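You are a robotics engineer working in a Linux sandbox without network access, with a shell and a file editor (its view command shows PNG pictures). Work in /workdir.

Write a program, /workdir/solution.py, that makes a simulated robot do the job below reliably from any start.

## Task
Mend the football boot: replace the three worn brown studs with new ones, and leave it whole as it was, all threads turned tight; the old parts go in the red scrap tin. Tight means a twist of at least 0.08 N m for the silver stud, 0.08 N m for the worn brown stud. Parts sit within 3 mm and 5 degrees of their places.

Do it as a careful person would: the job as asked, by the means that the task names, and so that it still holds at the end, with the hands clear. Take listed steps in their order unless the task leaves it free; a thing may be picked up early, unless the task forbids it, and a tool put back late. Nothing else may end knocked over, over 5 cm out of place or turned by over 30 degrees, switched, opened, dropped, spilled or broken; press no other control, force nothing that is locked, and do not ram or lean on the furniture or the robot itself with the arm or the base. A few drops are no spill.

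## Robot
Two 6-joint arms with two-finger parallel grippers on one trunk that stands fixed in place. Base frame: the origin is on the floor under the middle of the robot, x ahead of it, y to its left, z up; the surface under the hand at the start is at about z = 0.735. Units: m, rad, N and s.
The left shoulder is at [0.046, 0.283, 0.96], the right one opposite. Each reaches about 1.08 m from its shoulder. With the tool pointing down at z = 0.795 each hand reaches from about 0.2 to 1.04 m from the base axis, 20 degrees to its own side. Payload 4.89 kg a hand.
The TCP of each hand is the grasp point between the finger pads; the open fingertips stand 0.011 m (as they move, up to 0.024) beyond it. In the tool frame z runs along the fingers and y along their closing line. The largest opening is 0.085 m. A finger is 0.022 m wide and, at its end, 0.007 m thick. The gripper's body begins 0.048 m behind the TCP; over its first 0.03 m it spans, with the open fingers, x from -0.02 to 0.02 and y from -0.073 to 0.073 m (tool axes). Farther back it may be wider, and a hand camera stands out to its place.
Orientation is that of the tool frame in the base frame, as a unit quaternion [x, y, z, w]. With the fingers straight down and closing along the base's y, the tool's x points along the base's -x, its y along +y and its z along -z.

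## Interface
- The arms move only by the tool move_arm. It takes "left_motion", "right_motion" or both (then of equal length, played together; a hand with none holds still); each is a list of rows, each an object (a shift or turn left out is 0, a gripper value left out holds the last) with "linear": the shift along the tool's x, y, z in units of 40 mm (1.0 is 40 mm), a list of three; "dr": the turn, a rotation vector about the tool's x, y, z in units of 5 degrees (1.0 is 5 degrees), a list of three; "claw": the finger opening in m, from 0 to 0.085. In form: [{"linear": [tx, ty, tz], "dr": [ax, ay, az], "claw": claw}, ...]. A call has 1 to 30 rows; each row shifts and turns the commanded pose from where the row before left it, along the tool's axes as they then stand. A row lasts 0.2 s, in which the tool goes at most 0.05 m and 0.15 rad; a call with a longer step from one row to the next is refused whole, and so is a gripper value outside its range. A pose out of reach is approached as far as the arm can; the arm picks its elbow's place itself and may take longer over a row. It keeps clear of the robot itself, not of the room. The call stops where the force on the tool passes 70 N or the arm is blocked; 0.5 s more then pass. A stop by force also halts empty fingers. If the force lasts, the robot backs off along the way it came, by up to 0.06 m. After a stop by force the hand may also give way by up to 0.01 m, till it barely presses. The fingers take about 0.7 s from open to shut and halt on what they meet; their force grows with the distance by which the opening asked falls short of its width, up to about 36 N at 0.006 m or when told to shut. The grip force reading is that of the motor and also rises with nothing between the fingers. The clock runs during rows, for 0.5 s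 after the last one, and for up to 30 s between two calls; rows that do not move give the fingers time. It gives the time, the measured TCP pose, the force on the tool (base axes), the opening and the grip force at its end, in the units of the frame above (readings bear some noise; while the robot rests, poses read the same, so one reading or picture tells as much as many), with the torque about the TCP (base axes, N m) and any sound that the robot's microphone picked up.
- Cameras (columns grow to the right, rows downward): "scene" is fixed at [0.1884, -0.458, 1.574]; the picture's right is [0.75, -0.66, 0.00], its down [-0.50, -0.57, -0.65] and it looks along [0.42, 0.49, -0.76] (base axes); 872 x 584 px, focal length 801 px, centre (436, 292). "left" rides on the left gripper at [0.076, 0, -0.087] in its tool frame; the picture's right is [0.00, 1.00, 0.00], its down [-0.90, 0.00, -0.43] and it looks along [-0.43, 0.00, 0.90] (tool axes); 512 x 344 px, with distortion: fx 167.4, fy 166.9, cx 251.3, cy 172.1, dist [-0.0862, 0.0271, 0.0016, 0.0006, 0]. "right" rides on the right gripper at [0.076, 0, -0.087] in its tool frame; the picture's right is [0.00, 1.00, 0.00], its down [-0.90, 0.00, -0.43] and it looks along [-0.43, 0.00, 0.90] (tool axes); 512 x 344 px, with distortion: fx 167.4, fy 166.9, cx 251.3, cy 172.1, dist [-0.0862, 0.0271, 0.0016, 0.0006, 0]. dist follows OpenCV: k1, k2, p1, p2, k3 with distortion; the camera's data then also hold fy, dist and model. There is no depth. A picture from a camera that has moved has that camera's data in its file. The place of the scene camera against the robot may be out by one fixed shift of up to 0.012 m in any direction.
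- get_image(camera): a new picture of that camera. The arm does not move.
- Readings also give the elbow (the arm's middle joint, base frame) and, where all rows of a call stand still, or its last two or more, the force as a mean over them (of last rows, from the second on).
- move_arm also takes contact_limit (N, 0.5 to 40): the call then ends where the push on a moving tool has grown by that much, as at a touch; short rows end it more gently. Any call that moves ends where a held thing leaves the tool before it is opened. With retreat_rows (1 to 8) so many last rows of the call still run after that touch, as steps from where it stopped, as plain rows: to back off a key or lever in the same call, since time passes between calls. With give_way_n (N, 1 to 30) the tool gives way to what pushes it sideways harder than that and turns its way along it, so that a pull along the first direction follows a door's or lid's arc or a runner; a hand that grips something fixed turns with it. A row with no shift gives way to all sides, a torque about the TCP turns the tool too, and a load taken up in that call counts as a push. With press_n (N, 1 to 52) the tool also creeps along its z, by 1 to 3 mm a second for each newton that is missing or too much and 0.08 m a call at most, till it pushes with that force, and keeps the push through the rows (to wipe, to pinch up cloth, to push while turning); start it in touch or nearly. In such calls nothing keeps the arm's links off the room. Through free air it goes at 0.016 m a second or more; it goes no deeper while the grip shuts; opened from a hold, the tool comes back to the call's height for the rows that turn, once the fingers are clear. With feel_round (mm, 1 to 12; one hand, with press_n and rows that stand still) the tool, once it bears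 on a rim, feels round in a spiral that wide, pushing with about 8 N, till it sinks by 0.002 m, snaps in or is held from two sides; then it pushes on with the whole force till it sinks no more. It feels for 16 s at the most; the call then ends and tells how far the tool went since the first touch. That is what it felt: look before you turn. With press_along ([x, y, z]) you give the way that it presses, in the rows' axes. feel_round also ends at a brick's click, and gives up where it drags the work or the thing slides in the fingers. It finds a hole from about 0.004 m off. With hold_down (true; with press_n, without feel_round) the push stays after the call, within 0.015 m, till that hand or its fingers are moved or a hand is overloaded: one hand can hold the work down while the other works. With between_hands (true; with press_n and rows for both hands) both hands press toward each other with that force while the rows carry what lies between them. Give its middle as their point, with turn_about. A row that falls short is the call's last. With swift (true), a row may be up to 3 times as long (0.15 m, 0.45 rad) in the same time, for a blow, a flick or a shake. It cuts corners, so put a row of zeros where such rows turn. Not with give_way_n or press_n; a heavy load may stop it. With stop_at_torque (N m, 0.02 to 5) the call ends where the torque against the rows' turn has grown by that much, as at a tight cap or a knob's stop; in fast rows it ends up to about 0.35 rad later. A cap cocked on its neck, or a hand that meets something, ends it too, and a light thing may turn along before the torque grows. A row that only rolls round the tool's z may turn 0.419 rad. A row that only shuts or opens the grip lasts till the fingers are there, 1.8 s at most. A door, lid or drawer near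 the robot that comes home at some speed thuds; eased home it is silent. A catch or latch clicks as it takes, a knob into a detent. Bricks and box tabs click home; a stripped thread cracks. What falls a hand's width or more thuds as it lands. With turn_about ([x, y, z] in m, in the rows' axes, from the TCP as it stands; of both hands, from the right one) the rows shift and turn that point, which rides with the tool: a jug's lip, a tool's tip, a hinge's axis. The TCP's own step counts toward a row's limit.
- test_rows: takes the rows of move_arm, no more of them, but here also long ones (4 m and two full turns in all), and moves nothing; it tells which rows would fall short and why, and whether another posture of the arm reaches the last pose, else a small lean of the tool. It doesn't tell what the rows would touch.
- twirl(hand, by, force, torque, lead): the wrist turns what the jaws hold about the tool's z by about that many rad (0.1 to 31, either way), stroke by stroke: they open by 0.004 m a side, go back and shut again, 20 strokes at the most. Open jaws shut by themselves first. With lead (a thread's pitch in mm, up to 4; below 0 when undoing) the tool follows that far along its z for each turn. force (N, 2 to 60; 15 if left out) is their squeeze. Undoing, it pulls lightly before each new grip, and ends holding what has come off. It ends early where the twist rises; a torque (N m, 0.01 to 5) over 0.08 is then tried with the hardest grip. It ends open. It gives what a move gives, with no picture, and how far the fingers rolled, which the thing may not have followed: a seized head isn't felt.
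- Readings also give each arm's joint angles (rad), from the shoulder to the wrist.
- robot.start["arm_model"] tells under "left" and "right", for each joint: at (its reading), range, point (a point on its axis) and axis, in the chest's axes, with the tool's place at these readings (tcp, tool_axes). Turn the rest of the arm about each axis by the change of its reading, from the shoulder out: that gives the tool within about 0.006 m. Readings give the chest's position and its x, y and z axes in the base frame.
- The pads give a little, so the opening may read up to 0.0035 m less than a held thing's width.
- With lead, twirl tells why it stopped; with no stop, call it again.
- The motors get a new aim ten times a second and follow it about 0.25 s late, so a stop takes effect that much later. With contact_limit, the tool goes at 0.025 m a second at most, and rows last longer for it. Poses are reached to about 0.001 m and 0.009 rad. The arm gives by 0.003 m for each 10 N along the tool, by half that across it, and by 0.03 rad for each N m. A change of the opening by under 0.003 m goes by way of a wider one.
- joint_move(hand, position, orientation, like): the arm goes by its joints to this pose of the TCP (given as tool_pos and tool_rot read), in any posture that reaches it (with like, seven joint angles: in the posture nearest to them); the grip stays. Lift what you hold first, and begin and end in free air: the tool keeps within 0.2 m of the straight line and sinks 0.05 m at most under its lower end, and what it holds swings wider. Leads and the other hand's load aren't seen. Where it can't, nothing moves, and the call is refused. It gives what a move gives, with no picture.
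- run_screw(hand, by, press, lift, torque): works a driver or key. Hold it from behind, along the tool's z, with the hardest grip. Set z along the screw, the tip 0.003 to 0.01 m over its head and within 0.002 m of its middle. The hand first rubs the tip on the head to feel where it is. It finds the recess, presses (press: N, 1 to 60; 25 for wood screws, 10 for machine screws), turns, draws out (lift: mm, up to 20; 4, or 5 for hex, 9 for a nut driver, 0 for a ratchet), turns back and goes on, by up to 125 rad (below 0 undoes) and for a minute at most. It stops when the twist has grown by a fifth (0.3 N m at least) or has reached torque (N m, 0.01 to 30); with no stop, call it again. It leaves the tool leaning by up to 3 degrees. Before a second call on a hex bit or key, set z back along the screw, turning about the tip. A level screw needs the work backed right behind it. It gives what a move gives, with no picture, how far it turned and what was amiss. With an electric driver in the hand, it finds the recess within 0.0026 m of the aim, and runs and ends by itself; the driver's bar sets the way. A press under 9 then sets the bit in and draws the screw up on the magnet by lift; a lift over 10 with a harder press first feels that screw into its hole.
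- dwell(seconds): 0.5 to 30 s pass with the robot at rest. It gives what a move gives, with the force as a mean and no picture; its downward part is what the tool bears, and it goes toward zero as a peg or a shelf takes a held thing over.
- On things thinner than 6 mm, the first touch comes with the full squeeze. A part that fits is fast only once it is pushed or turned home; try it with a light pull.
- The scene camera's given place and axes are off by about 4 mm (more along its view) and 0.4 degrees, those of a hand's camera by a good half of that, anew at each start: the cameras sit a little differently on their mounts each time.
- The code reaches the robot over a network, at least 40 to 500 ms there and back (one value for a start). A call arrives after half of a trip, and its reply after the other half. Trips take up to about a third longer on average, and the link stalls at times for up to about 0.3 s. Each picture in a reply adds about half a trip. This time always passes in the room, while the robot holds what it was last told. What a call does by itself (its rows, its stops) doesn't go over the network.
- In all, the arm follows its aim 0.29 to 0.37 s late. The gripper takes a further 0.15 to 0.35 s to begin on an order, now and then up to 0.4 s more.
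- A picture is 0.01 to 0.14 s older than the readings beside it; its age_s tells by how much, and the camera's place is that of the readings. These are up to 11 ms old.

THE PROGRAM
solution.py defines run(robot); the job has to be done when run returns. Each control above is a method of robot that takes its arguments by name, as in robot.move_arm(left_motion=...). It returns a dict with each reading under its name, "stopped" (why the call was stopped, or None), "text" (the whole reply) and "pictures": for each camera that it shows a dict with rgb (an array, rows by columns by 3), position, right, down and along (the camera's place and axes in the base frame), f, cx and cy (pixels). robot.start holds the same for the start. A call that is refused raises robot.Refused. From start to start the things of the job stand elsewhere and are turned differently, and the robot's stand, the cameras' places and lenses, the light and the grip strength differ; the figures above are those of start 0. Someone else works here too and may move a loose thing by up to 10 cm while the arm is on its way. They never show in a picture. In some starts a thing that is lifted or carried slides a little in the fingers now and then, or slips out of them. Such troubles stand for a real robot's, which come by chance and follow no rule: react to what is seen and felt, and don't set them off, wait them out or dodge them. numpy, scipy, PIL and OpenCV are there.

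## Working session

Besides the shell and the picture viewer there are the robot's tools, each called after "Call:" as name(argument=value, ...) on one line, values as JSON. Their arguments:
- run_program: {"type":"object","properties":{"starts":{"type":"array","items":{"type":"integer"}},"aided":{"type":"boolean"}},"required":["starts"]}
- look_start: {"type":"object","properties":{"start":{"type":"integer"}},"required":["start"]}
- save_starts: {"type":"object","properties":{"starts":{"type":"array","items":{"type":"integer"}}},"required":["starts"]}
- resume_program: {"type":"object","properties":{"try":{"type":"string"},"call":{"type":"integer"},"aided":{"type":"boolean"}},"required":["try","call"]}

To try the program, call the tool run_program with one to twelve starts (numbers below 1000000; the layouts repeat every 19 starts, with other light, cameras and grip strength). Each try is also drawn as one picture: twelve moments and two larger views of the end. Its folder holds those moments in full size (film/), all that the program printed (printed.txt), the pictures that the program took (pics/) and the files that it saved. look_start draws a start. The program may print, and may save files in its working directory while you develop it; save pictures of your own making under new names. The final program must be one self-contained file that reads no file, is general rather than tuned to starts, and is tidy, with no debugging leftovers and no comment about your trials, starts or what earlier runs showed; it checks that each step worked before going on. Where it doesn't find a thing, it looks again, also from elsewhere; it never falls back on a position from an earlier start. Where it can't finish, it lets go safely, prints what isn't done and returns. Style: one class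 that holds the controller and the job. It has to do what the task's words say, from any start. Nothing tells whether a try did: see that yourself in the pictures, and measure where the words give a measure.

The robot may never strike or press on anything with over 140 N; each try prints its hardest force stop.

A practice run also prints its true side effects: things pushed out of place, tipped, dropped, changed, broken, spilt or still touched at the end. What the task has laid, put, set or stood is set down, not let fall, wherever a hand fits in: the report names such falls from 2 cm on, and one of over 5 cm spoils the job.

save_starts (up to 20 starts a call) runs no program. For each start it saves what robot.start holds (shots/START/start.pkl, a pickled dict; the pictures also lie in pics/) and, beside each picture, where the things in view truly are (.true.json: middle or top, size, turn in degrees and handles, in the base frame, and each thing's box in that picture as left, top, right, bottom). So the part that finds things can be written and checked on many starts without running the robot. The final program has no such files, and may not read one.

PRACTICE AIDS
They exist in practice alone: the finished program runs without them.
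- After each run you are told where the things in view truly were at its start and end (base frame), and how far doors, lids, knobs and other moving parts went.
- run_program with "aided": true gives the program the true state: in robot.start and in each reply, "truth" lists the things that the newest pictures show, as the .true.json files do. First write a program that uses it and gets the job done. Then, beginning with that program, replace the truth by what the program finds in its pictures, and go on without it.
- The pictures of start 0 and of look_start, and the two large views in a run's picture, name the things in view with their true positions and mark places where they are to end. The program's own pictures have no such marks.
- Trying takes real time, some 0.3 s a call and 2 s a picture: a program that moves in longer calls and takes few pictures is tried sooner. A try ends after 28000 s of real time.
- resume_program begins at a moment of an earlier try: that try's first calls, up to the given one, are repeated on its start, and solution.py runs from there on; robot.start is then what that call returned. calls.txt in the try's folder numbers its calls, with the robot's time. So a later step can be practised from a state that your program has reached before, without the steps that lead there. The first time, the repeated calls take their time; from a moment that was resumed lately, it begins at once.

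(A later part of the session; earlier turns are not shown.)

Call:
run_program(starts=[212,213,214,215,216,217,218,219,220,221,222,223])

```text
start 212: the program ran to its end; ended at 1460 s after 692 calls; force stops 0; side effects: none; picture: runs/028_start212/film.png
truly, at the start (base frame, m): silver stud middle [0.665, -0.062, 0.746], turned -145.0 degrees; silver stud middle [0.799, -0.052, 0.853], turned -90.0 degrees; silver stud middle [0.749, -0.174, 0.853], turned -90.0 degrees; silver stud middle [0.678, -0.214, 0.746], turned -137.0 degrees; silver stud middle [0.644, -0.136, 0.746], turned 113.0 degrees; silver stud middle [0.806, -0.23, 0.853], turned -90.0 degrees; worn brown stud middle [0.757, -0.052, 0.849], turned -90.0 degrees; worn brown stud middle [0.807, -0.174, 0.849], turned -90.0 degrees; worn brown stud middle [0.756, -0.23, 0.849], turned -90.0 degrees; scrap tin top [0.778, -0.363, 0.739], turned -90.0 degrees; red lace middle [0.77, 0.212, 0.745]; stud holder middle [0.778, 0.042, 0.745], turned -90.0 degrees; red lace tip middle [0.765, 0.222, 0.738], turned -91.0 degrees; red scrap tin middle [0.778, -0.363, 0.749], turned -90.0 degrees
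truly, at the end (base frame, m): silver stud middle [0.807, -0.174, 0.853], turned -22.0 degrees; silver stud middle [0.799, -0.052, 0.853], turned -90.0 degrees; silver stud middle [0.749, -0.174, 0.853], turned -90.0 degrees; silver stud middle [0.757, -0.052, 0.853], turned 47.0 degrees; silver stud middle [0.756, -0.23, 0.853], turned 140.0 degrees; silver stud middle [0.806, -0.23, 0.853], turned -90.0 degrees; worn brown stud middle [0.772, -0.362, 0.747], turned 105.0 degrees; worn brown stud middle [0.801, -0.362, 0.747], turned 0.0 degrees; worn brown stud middle [0.747, -0.366, 0.747], turned 0.0 degrees; scrap tin top [0.778, -0.363, 0.739], turned -90.0 degrees; leaflet middle [0.967, -0.199, 0.868], turned -92.0 degrees; red scrap tin middle [0.778, -0.363, 0.749], turned -90.0 degrees; stud holder middle [0.778, 0.042, 0.745], turned -90.0 degrees

start 213: the program ran to its end; ended at 1387 s after 672 calls; force stops 0; side effects: none; picture: runs/028_start213/film.png
truly, at the start (base frame, m): silver stud middle [0.594, 0.161, 0.746], turned -80.0 degrees; silver stud middle [0.699, 0.048, 0.853], turned -90.0 degrees; silver stud middle [0.649, -0.074, 0.853], turned -90.0 degrees; silver stud middle [0.789, -0.117, 0.746], turned -143.0 degrees; silver stud middle [0.772, 0.13, 0.746], turned 45.0 degrees; silver stud middle [0.706, -0.13, 0.853], turned -90.0 degrees; worn brown stud middle [0.657, 0.048, 0.849], turned -90.0 degrees; worn brown stud middle [0.707, -0.074, 0.849], turned -90.0 degrees; worn brown stud middle [0.656, -0.13, 0.849], turned -90.0 degrees; scrap tin top [0.685, -0.207, 0.739], turned 111.0 degrees; red lace middle [0.669, 0.313, 0.745]; red lace tip middle [0.665, 0.322, 0.738], turned -91.0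 degrees; stud holder middle [0.678, 0.142, 0.745], turned -90.0 degrees; red scrap tin middle [0.685, -0.207, 0.749], turned 111.0 degrees; lacing chart middle [0.988, 0.452, 0.87], turned -90.0 degrees
truly, at the end (base frame, m): silver stud middle [0.656, -0.13, 0.853], turned -76.0 degrees; silver stud middle [0.699, 0.048, 0.853], turned -90.0 degrees; silver stud middle [0.649, -0.074, 0.853], turned -90.0 degrees; silver stud middle [0.707, -0.074, 0.853], turned -133.0 degrees; silver stud middle [0.657, 0.048, 0.853], turned -121.0 degrees; silver stud middle [0.706, -0.13, 0.853], turned -90.0 degrees; worn brown stud middle [0.672, -0.219, 0.747], turned 45.0 degrees; worn brown stud middle [0.701, -0.222, 0.746], turned 120.0 degrees; worn brown stud middle [0.686, -0.199, 0.746], turned 103.0 degrees; scrap tin top [0.685, -0.207, 0.739], turned 111.0 degrees; red scrap tin middle [0.685, -0.207, 0.749], turned 111.0 degrees; leaflet middle [0.935, -0.076, 0.868], turned -96.0 degrees; stud holder middle [0.678, 0.142, 0.745], turned -90.0 degrees

start 214: the program ran to its end; ended at 1661 s after 856 calls; force stops 0; side effects: none; picture: runs/028_start214/film.png
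truly, at the start (base frame, m): silver stud middle [0.49, 0.085, 0.743], turned -115.0 degrees; silver stud middle [0.699, -0.002, 0.853], turned -90.0 degrees; silver stud middle [0.649, -0.124, 0.853], turned -90.0 degrees; silver stud middle [0.778, -0.074, 0.746], turned 32.0 degrees; silver stud middle [0.699, 0.15, 0.743], turned -164.0 degrees; silver stud middle [0.706, -0.18, 0.853], turned -90.0 degrees; worn brown stud middle [0.657, -0.002, 0.849], turned -90.0 degrees; worn brown stud middle [0.707, -0.124, 0.849], turned -90.0 degrees; worn brown stud middle [0.656, -0.18, 0.849], turned -90.0 degrees; scrap tin top [0.59, -0.252, 0.739], turned -106.0 degrees; stud holder middle [0.611, 0.117, 0.745], turned -97.0 degrees; red scrap tin middle [0.59, -0.252, 0.749], turned -106.0 degrees; red lace middle [0.67, 0.263, 0.745]; red lace tip middle [0.665, 0.272, 0.738], turned -91.0 degrees; leaflet middle [0.943, -0.197, 0.868], turned -97.0 degrees
truly, at the end (base frame, m): silver stud middle [0.657, -0.002, 0.853], turned -126.0 degrees; silver stud middle [0.699, -0.002, 0.853], turned -90.0 degrees; silver stud middle [0.649, -0.124, 0.853], turned -90.0 degrees; silver stud middle [0.656, -0.18, 0.853], turned -141.0 degrees; silver stud middle [0.707, -0.124, 0.853], turned -77.0 degrees; silver stud middle [0.706, -0.18, 0.853], turned -90.0 degrees; worn brown stud middle [0.591, -0.253, 0.747], turned 30.0 degrees; worn brown stud middle [0.561, -0.245, 0.747], turned 165.0 degrees; worn brown stud middle [0.618, -0.259, 0.746], turned 178.0 degrees; scrap tin top [0.59, -0.252, 0.739], turned -106.0 degrees; red scrap tin middle [0.59, -0.252, 0.749], turned -106.0 degrees; leaflet middle [0.943, -0.197, 0.868], turned -97.0 degrees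; stud holder middle [0.611, 0.117, 0.745], turned -97.0 degrees
Looking again, since the stud slipped out of the fingers.
Looking again, since the fingers did not close on a stud.
Looking again, since a silver stud is not where it was seen.

start 215: the program ran to its end; ended at 1330 s after 738 calls; force stops 0; side effects: none; picture: runs/028_start215/film.png
truly, at the start (base frame, m): silver stud middle [0.535, -0.047, 0.746], turned 156.0 degrees; silver stud middle [0.699, -0.002, 0.853], turned -90.0 degrees; silver stud middle [0.649, -0.124, 0.853], turned -90.0 degrees; silver stud middle [0.601, -0.057, 0.746], turned 144.0 degrees; silver stud middle [0.63, 0.134, 0.746], turned 45.0 degrees; silver stud middle [0.706, -0.18, 0.853], turned -90.0 degrees; worn brown stud middle [0.657, -0.002, 0.849], turned -90.0 degrees; worn brown stud middle [0.707, -0.124, 0.849], turned -90.0 degrees; worn brown stud middle [0.656, -0.18, 0.849], turned -90.0 degrees; scrap tin top [0.706, -0.266, 0.739], turned 122.0 degrees; red scrap tin middle [0.706, -0.266, 0.749], turned 122.0 degrees; stud holder middle [0.678, 0.092, 0.745], turned -90.0 degrees; red lace middle [0.67, 0.262, 0.745]; red lace tip middle [0.665, 0.272, 0.738], turned -91.0 degrees
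truly, at the end (base frame, m): silver stud middle [0.707, -0.124, 0.853], turned 164.0 degrees; silver stud middle [0.699, -0.002, 0.853], turned -90.0 degrees; silver stud middle [0.649, -0.124, 0.853], turned -90.0 degrees; silver stud middle [0.657, -0.002, 0.853], turned -81.0 degrees; silver stud middle [0.656, -0.18, 0.853], turned 101.0 degrees; silver stud middle [0.706, -0.18, 0.853], turned -90.0 degrees; worn brown stud middle [0.714, -0.26, 0.746], turned 67.0 degrees; worn brown stud middle [0.702, -0.284, 0.747], turned 121.0 degrees; worn brown stud middle [0.681, -0.264, 0.747], turned 105.0 degrees; scrap tin top [0.706, -0.266, 0.739], turned 122.0 degrees; red scrap tin middle [0.706, -0.266, 0.749], turned 122.0 degrees; leaflet middle [0.895, -0.118, 0.868], turned -90.0 degrees; stud holder middle [0.678, 0.092, 0.745], turned -90.0 degrees

start 216: the program ran to its end; ended at 1184 s after 603 calls; force stops 0; side effects: none; picture: runs/028_start216/film.png
truly, at the start (base frame, m): silver stud middle [0.607, 0.151, 0.746], turned 126.0 degrees; silver stud middle [0.649, -0.002, 0.853], turned -90.0 degrees; silver stud middle [0.599, -0.124, 0.853], turned -90.0 degrees; silver stud middle [0.496, -0.055, 0.746], turned 55.0 degrees; silver stud middle [0.537, -0.037, 0.746], turned 54.0 degrees; silver stud middle [0.656, -0.18, 0.853], turned -90.0 degrees; worn brown stud middle [0.607, -0.002, 0.849], turned -90.0 degrees; worn brown stud middle [0.657, -0.124, 0.849], turned -90.0 degrees; worn brown stud middle [0.606, -0.18, 0.849], turned -90.0 degrees; scrap tin top [0.514, -0.159, 0.739], turned -146.0 degrees; red lace middle [0.62, 0.263, 0.745]; stud holder middle [0.628, 0.092, 0.745], turned -90.0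 degrees; red lace tip middle [0.615, 0.272, 0.738], turned -91.0 degrees
truly, at the end (base frame, m): silver stud middle [0.606, -0.18, 0.853], turned 101.0 degrees; silver stud middle [0.649, -0.002, 0.853], turned -90.0 degrees; silver stud middle [0.599, -0.124, 0.853], turned -90.0 degrees; silver stud middle [0.657, -0.124, 0.853], turned 104.0 degrees; silver stud middle [0.607, -0.002, 0.853], turned -124.0 degrees; silver stud middle [0.656, -0.18, 0.853], turned -90.0 degrees; worn brown stud middle [0.511, -0.168, 0.747], turned -15.0 degrees; worn brown stud middle [0.514, -0.131, 0.746], turned 32.0 degrees; worn brown stud middle [0.536, -0.167, 0.746], turned 35.0 degrees; scrap tin top [0.514, -0.159, 0.739], turned -146.0 degrees; red scrap tin middle [0.514, -0.159, 0.749], turned -146.0 degrees; leaflet middle [0.845, -0.118, 0.868], turned -87.0 degrees; stud holder middle [0.628, 0.092, 0.745], turned -90.0 degrees

start 217: the program ran to its end; ended at 1147 s after 620 calls; force stops 0; side effects: none; picture: runs/028_start217/film.png
truly, at the start (base frame, m): silver stud middle [0.664, 0.017, 0.746], turned 36.0 degrees; silver stud middle [0.599, 0.048, 0.853], turned -90.0 degrees; silver stud middle [0.549, -0.074, 0.853], turned -90.0 degrees; silver stud middle [0.557, 0.214, 0.746], turned -126.0 degrees; silver stud middle [0.499, -0.035, 0.746], turned 162.0 degrees; silver stud middle [0.606, -0.13, 0.853], turned -90.0 degrees; worn brown stud middle [0.557, 0.048, 0.849], turned -90.0 degrees; worn brown stud middle [0.607, -0.074, 0.849], turned -90.0 degrees; worn brown stud middle [0.556, -0.13, 0.849], turned -90.0 degrees; scrap tin top [0.578, -0.263, 0.739], turned -90.0 degrees; stud holder middle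 [0.578, 0.142, 0.745], turned -90.0 degrees; red lace middle [0.569, 0.312, 0.745]; red lace tip middle [0.565, 0.322, 0.738], turned -91.0 degrees; lacing chart middle [0.888, 0.452, 0.87], turned -90.0 degrees; red scrap tin middle [0.578, -0.263, 0.749], turned -90.0 degrees
truly, at the end (base frame, m): silver stud middle [0.607, -0.074, 0.853], turned 170.0 degrees; silver stud middle [0.599, 0.048, 0.853], turned -90.0 degrees; silver stud middle [0.549, -0.074, 0.853], turned -90.0 degrees; silver stud middle [0.556, -0.13, 0.853], turned -133.0 degrees; silver stud middle [0.557, 0.048, 0.853], turned -177.0 degrees; silver stud middle [0.606, -0.13, 0.853], turned -90.0 degrees; worn brown stud middle [0.583, -0.263, 0.747], turned 45.0 degrees; worn brown stud middle [0.552, -0.261, 0.747], turned 0.0 degrees; worn brown stud middle [0.607, -0.265, 0.747], turned 0.0 degrees; scrap tin top [0.578, -0.263, 0.739], turned -90.0 degrees; red scrap tin middle [0.578, -0.263, 0.749], turned -90.0 degrees; leaflet middle [0.861, -0.205, 0.868], turned -96.0 degrees; stud holder middle [0.578, 0.142, 0.745], turned -90.0 degrees

start 218: the program ran to its end; ended at 1254 s after 625 calls; force stops 0; side effects: none; picture: runs/028_start218/film.png
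truly, at the start (base frame, m): silver stud middle [0.478, -0.085, 0.746], turned -36.0 degrees; silver stud middle [0.599, 0.048, 0.853], turned -90.0 degrees; silver stud middle [0.549, -0.074, 0.853], turned -90.0 degrees; silver stud middle [0.503, 0.178, 0.746], turned -162.0 degrees; silver stud middle [0.66, 0.041, 0.746], turned -53.0 degrees; silver stud middle [0.606, -0.13, 0.853], turned -90.0 degrees; worn brown stud middle [0.557, 0.048, 0.849], turned -90.0 degrees; worn brown stud middle [0.607, -0.074, 0.849], turned -90.0 degrees; worn brown stud middle [0.556, -0.13, 0.849], turned -90.0 degrees; scrap tin top [0.578, -0.263, 0.739], turned -90.0 degrees; stud holder middle [0.578, 0.142, 0.745], turned -90.0 degrees; red lace middle [0.569, 0.312, 0.745]; red lace tip middle [0.565, 0.322, 0.738], turned -91.0 degrees; red scrap tin middle [0.578, -0.263, 0.749], turned -90.0 degrees; leaflet middle [0.834, -0.099, 0.868], turned -104.0 degrees
truly, at the end (base frame, m): silver stud middle [0.557, 0.048, 0.853], turned 122.0 degrees; silver stud middle [0.599, 0.048, 0.853], turned -90.0 degrees; silver stud middle [0.549, -0.074, 0.853], turned -90.0 degrees; silver stud middle [0.607, -0.074, 0.853], turned -129.0 degrees; silver stud middle [0.556, -0.13, 0.853], turned 93.0 degrees; silver stud middle [0.606, -0.13, 0.853], turned -90.0 degrees; worn brown stud middle [0.583, -0.262, 0.747], turned 45.0 degrees; worn brown stud middle [0.553, -0.261, 0.747], turned 0.0 degrees; worn brown stud middle [0.607, -0.265, 0.747], turned 0.0 degrees; scrap tin top [0.578, -0.263, 0.739], turned -90.0 degrees; red scrap tin middle [0.578, -0.263, 0.749], turned -90.0 degrees; leaflet middle [0.834, -0.099, 0.868], turned -104.0 degrees; stud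 holder middle [0.578, 0.142, 0.745], turned -90.0 degrees

start 219: the program ran to its end; ended at 1777 s after 783 calls; force stops 0; side effects: none; picture: runs/028_start219/film.png
truly, at the start (base frame, m): silver stud middle [0.67, 0.109, 0.746], turned -147.0 degrees; silver stud middle [0.599, 0.048, 0.853], turned -90.0 degrees; silver stud middle [0.549, -0.074, 0.853], turned -90.0 degrees; silver stud middle [0.69, 0.159, 0.746], turned 13.0 degrees; silver stud middle [0.516, 0.098, 0.746], turned -79.0 degrees; silver stud middle [0.606, -0.13, 0.853], turned -90.0 degrees; worn brown stud middle [0.557, 0.048, 0.849], turned -90.0 degrees; worn brown stud middle [0.607, -0.074, 0.849], turned -90.0 degrees; worn brown stud middle [0.556, -0.13, 0.849], turned -90.0 degrees; scrap tin top [0.578, -0.263, 0.739], turned -90.0 degrees; stud holder middle [0.578, 0.142, 0.745], turned -90.0 degrees; red scrap tin middle [0.578, -0.263, 0.749], turned -90.0 degrees; red lace middle [0.569, 0.312, 0.745]; leaflet middle [0.851, -0.094, 0.868], turned -98.0 degrees; red lace tip middle [0.565, 0.322, 0.738], turned -91.0 degrees
truly, at the end (base frame, m): silver stud middle [0.557, 0.048, 0.853], turned -117.0 degrees; silver stud middle [0.599, 0.048, 0.853], turned -90.0 degrees; silver stud middle [0.549, -0.074, 0.853], turned -90.0 degrees; silver stud middle [0.607, -0.074, 0.853], turned -9.0 degrees; silver stud middle [0.556, -0.13, 0.853], turned 107.0 degrees; silver stud middle [0.606, -0.13, 0.853], turned -90.0 degrees; worn brown stud middle [0.584, -0.262, 0.747], turned 45.0 degrees; worn brown stud middle [0.553, -0.262, 0.747], turned 0.0 degrees; worn brown stud middle [0.608, -0.264, 0.747], turned -1.0 degrees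; scrap tin top [0.578, -0.263, 0.739], turned -90.0 degrees; red scrap tin middle [0.578, -0.263, 0.749], turned -90.0 degrees; leaflet middle [0.851, -0.094, 0.868], turned -98.0 degrees; stud holder middle [0.578, 0.142, 0.745], turned -90.0 degrees
Looking again, since the fingers did not close on a stud.
Looking again, since a silver stud is not where it was seen.

start 220: the program ran to its end; ended at 1489 s after 705 calls; force stops 0; side effects: none; picture: runs/028_start220/film.png
truly, at the start (base frame, m): silver stud middle [0.686, -0.05, 0.746], turned 17.0 degrees; silver stud middle [0.599, 0.048, 0.853], turned -90.0 degrees; silver stud middle [0.549, -0.074, 0.853], turned -90.0 degrees; silver stud middle [0.484, 0.126, 0.746], turned 23.0 degrees; silver stud middle [0.458, -0.053, 0.746], turned -85.0 degrees; silver stud middle [0.606, -0.13, 0.853], turned -90.0 degrees; worn brown stud middle [0.557, 0.048, 0.849], turned -90.0 degrees; worn brown stud middle [0.607, -0.074, 0.849], turned -90.0 degrees; worn brown stud middle [0.556, -0.13, 0.849], turned -90.0 degrees; scrap tin top [0.578, -0.263, 0.739], turned -90.0 degrees; stud holder middle [0.578, 0.142, 0.745], turned -90.0 degrees; red scrap tin middle [0.578, -0.263, 0.749], turned -90.0 degrees; red lace middle [0.57, 0.312, 0.745]; red lace tip middle [0.565, 0.322, 0.738], turned -91.0 degrees; leaflet middle [0.844, -0.099, 0.868], turned -98.0 degrees
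truly, at the end (base frame, m): silver stud middle [0.556, -0.13, 0.853], turned -13.0 degrees; silver stud middle [0.599, 0.048, 0.853], turned -90.0 degrees; silver stud middle [0.549, -0.074, 0.853], turned -90.0 degrees; silver stud middle [0.607, -0.074, 0.853], turned 50.0 degrees; silver stud middle [0.557, 0.048, 0.853], turned 122.0 degrees; silver stud middle [0.606, -0.13, 0.853], turned -90.0 degrees; worn brown stud middle [0.584, -0.264, 0.747], turned 44.0 degrees; worn brown stud middle [0.554, -0.262, 0.747], turned 0.0 degrees; worn brown stud middle [0.608, -0.267, 0.747], turned 0.0 degrees; scrap tin top [0.578, -0.263, 0.739], turned -90.0 degrees; red scrap tin middle [0.578, -0.263, 0.749], turned -90.0 degrees; leaflet middle [0.844, -0.099, 0.868], turned -98.0 degrees; stud holder middle [0.578, 0.142, 0.745], turned -90.0 degrees
Looking again, since the fingers did not close on a stud.
Looking again, since a silver stud is not where it was seen.

start 221: the program ran to its end; ended at 1611 s after 685 calls; force stops 0; side effects: none; picture: runs/028_start221/film.png
truly, at the start (base frame, m): silver stud middle [0.721, -0.085, 0.746], turned 131.0 degrees; silver stud middle [0.849, 0.048, 0.853], turned -90.0 degrees; silver stud middle [0.799, -0.074, 0.853], turned -90.0 degrees; silver stud middle [0.908, -0.066, 0.746], turned 132.0 degrees; silver stud middle [0.758, 0.164, 0.746], turned 85.0 degrees; silver stud middle [0.856, -0.13, 0.853], turned -90.0 degrees; worn brown stud middle [0.807, 0.048, 0.849], turned -90.0 degrees; worn brown stud middle [0.857, -0.074, 0.849], turned -90.0 degrees; worn brown stud middle [0.806, -0.13, 0.849], turned -90.0 degrees; scrap tin top [0.845, -0.209, 0.739],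 turned 71.0 degrees; stud holder middle [0.758, 0.124, 0.745], turned -53.0 degrees; red lace middle [0.82, 0.312, 0.745]; red lace tip middle [0.815, 0.322, 0.738], turned -91.0 degrees
truly, at the end (base frame, m): silver stud middle [0.806, -0.13, 0.853], turned -78.0 degrees; silver stud middle [0.849, 0.048, 0.853], turned -90.0 degrees; silver stud middle [0.799, -0.074, 0.853], turned -90.0 degrees; silver stud middle [0.857, -0.074, 0.853], turned 104.0 degrees; silver stud middle [0.807, 0.048, 0.853], turned 114.0 degrees; silver stud middle [0.856, -0.13, 0.853], turned -90.0 degrees; worn brown stud middle [0.856, -0.216, 0.746], turned 50.0 degrees; worn brown stud middle [0.829, -0.22, 0.747], turned 75.0 degrees; worn brown stud middle [0.88, -0.22, 0.747], turned 165.0 degrees; scrap tin top [0.845, -0.209, 0.739], turned 71.0 degrees; red scrap tin middle [0.845, -0.209, 0.749], turned 71.0 degrees; leaflet middle [1.097, -0.12, 0.868], turned -94.0 degrees; stud holder middle [0.758, 0.124, 0.745], turned -53.0 degrees
Looking again, since a silver stud is not where it was seen.

start 222: the program ran to its end; ended at 1345 s after 654 calls; force stops 0; side effects: none; picture: runs/028_start222/film.png
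truly, at the start (base frame, m): silver stud middle [0.64, 0.219, 0.746], turned -112.0 degrees; silver stud middle [0.749, 0.048, 0.853], turned -90.0 degrees; silver stud middle [0.699, -0.074, 0.853], turned -90.0 degrees; silver stud middle [0.67, 0.094, 0.743], turned 156.0 degrees; silver stud middle [0.839, -0.14, 0.746], turned -7.0 degrees; silver stud middle [0.756, -0.13, 0.853], turned -90.0 degrees; worn brown stud middle [0.707, 0.048, 0.849], turned -90.0 degrees; worn brown stud middle [0.757, -0.074, 0.849], turned -90.0 degrees; worn brown stud middle [0.706, -0.13, 0.849], turned -90.0 degrees; scrap tin top [0.619, -0.124, 0.739], turned 134.0 degrees; red scrap tin middle [0.619, -0.124, 0.749], turned 134.0 degrees; red lace middle [0.72, 0.312, 0.745]; red lace tip middle [0.715, 0.322, 0.738], turned -91.0 degrees; stud holder middle [0.728, 0.142, 0.745], turned -90.0 degrees
truly, at the end (base frame, m): silver stud middle [0.706, -0.13, 0.853], turned 90.0 degrees; silver stud middle [0.749, 0.048, 0.853], turned -90.0 degrees; silver stud middle [0.699, -0.074, 0.853], turned -90.0 degrees; silver stud middle [0.707, 0.048, 0.853], turned 176.0 degrees; silver stud middle [0.757, -0.074, 0.853], turned -13.0 degrees; silver stud middle [0.756, -0.13, 0.853], turned -90.0 degrees; worn brown stud middle [0.615, -0.13, 0.747], turned 90.0 degrees; worn brown stud middle [0.636, -0.11, 0.747], turned 30.0 degrees; worn brown stud middle [0.597, -0.147, 0.747], turned 45.0 degrees; scrap tin top [0.619, -0.124, 0.739], turned 133.0 degrees; red scrap tin middle [0.619, -0.124, 0.749], turned 133.0 degrees; leaflet middle [1.024, -0.131, 0.868], turned -89.0 degrees; stud holder middle [0.728, 0.142, 0.745], turned -90.0 degrees

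start 223: the program ran to its end; ended at 1349 s after 673 calls; force stops 0; side effects: none; picture: runs/028_start223/film.png
truly, at the start (base frame, m): silver stud middle [0.642, -0.117, 0.746], turned 126.0 degrees; silver stud middle [0.749, 0.048, 0.853], turned -90.0 degrees; silver stud middle [0.699, -0.074, 0.853], turned -90.0 degrees; silver stud middle [0.794, 0.095, 0.746], turned 28.0 degrees; silver stud middle [0.611, -0.062, 0.746], turned 31.0 degrees; silver stud middle [0.756, -0.13, 0.853], turned -90.0 degrees; worn brown stud middle [0.707, 0.048, 0.849], turned -90.0 degrees; worn brown stud middle [0.757, -0.074, 0.849], turned -90.0 degrees; worn brown stud middle [0.706, -0.13, 0.849], turned -90.0 degrees; scrap tin top [0.726, -0.216, 0.739], turned 52.0 degrees; stud holder middle [0.728, 0.142, 0.745], turned -90.0 degrees
truly, at the end (base frame, m): silver stud middle [0.707, 0.048, 0.853], turned -64.0 degrees; silver stud middle [0.749, 0.048, 0.853], turned -90.0 degrees; silver stud middle [0.699, -0.074, 0.853], turned -90.0 degrees; silver stud middle [0.706, -0.13, 0.853], turned 103.0 degrees; silver stud middle [0.757, -0.074, 0.853], turned 167.0 degrees; silver stud middle [0.756, -0.13, 0.853], turned -90.0 degrees; worn brown stud middle [0.75, -0.227, 0.747], turned 74.0 degrees; worn brown stud middle [0.704, -0.222, 0.746], turned 72.0 degrees; worn brown stud middle [0.723, -0.208, 0.746], turned 47.0 degrees; scrap tin top [0.726, -0.216, 0.739], turned 52.0 degrees; red scrap tin middle [0.726, -0.216, 0.749], turned 52.0 degrees; leaflet middle [0.968, -0.085, 0.868], turned -86.0 degrees; stud holder middle [0.728, 0.142, 0.745], turned -90.0 degrees
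```

View /workdir/runs/028_start214/film.png

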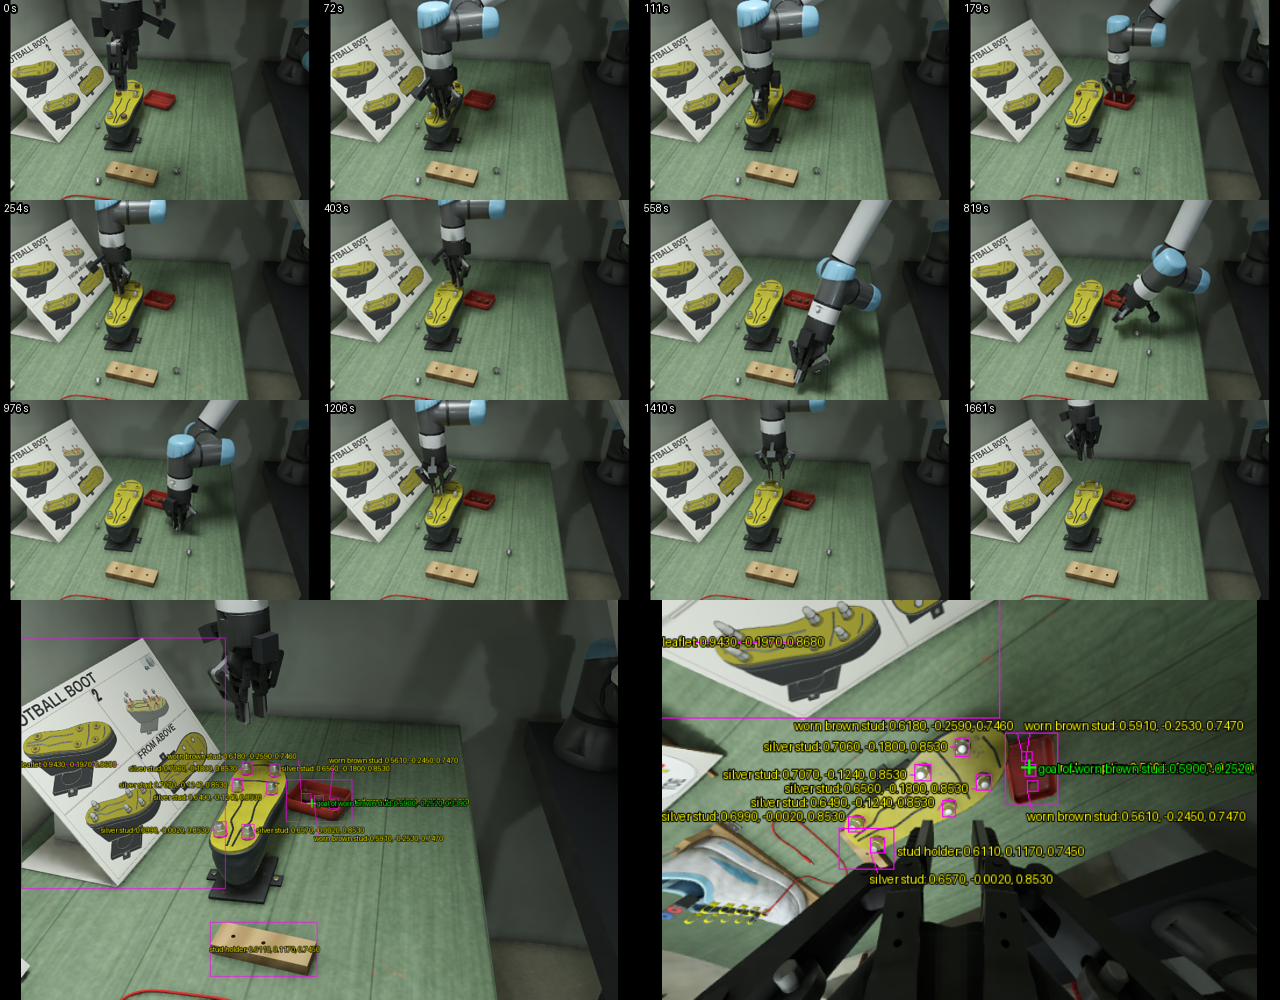

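```bash
cd /workdir; cp solution.py dev/bank_028.py; for d in runs/028_*; do echo $d $(wc -l < $d/calls.txt); cat $d/printed.txt | head -8; done; ls runs/028_start214
```

```text
runs/028_start212 692
runs/028_start213 672
runs/028_start214 856
Looking again, since the stud slipped out of the fingers.
Looking again, since the fingers did not close on a stud.
Looking again, since a silver stud is not where it was seen.
runs/028_start215 738
runs/028_start216 603
runs/028_start217 620
runs/028_start218 625
runs/028_start219 783
Looking again, since the fingers did not close on a stud.
Looking again, since a silver stud is not where it was seen.
runs/028_start220 705
Looking again, since the fingers did not close on a stud.
Looking again, since a silver stud is not where it was seen.
runs/028_start221 685
Looking again, since a silver stud is not where it was seen.
runs/028_start222 654
runs/028_start223 673
calls.txt
film
film.png
pics
printed.txt
solution.py
```

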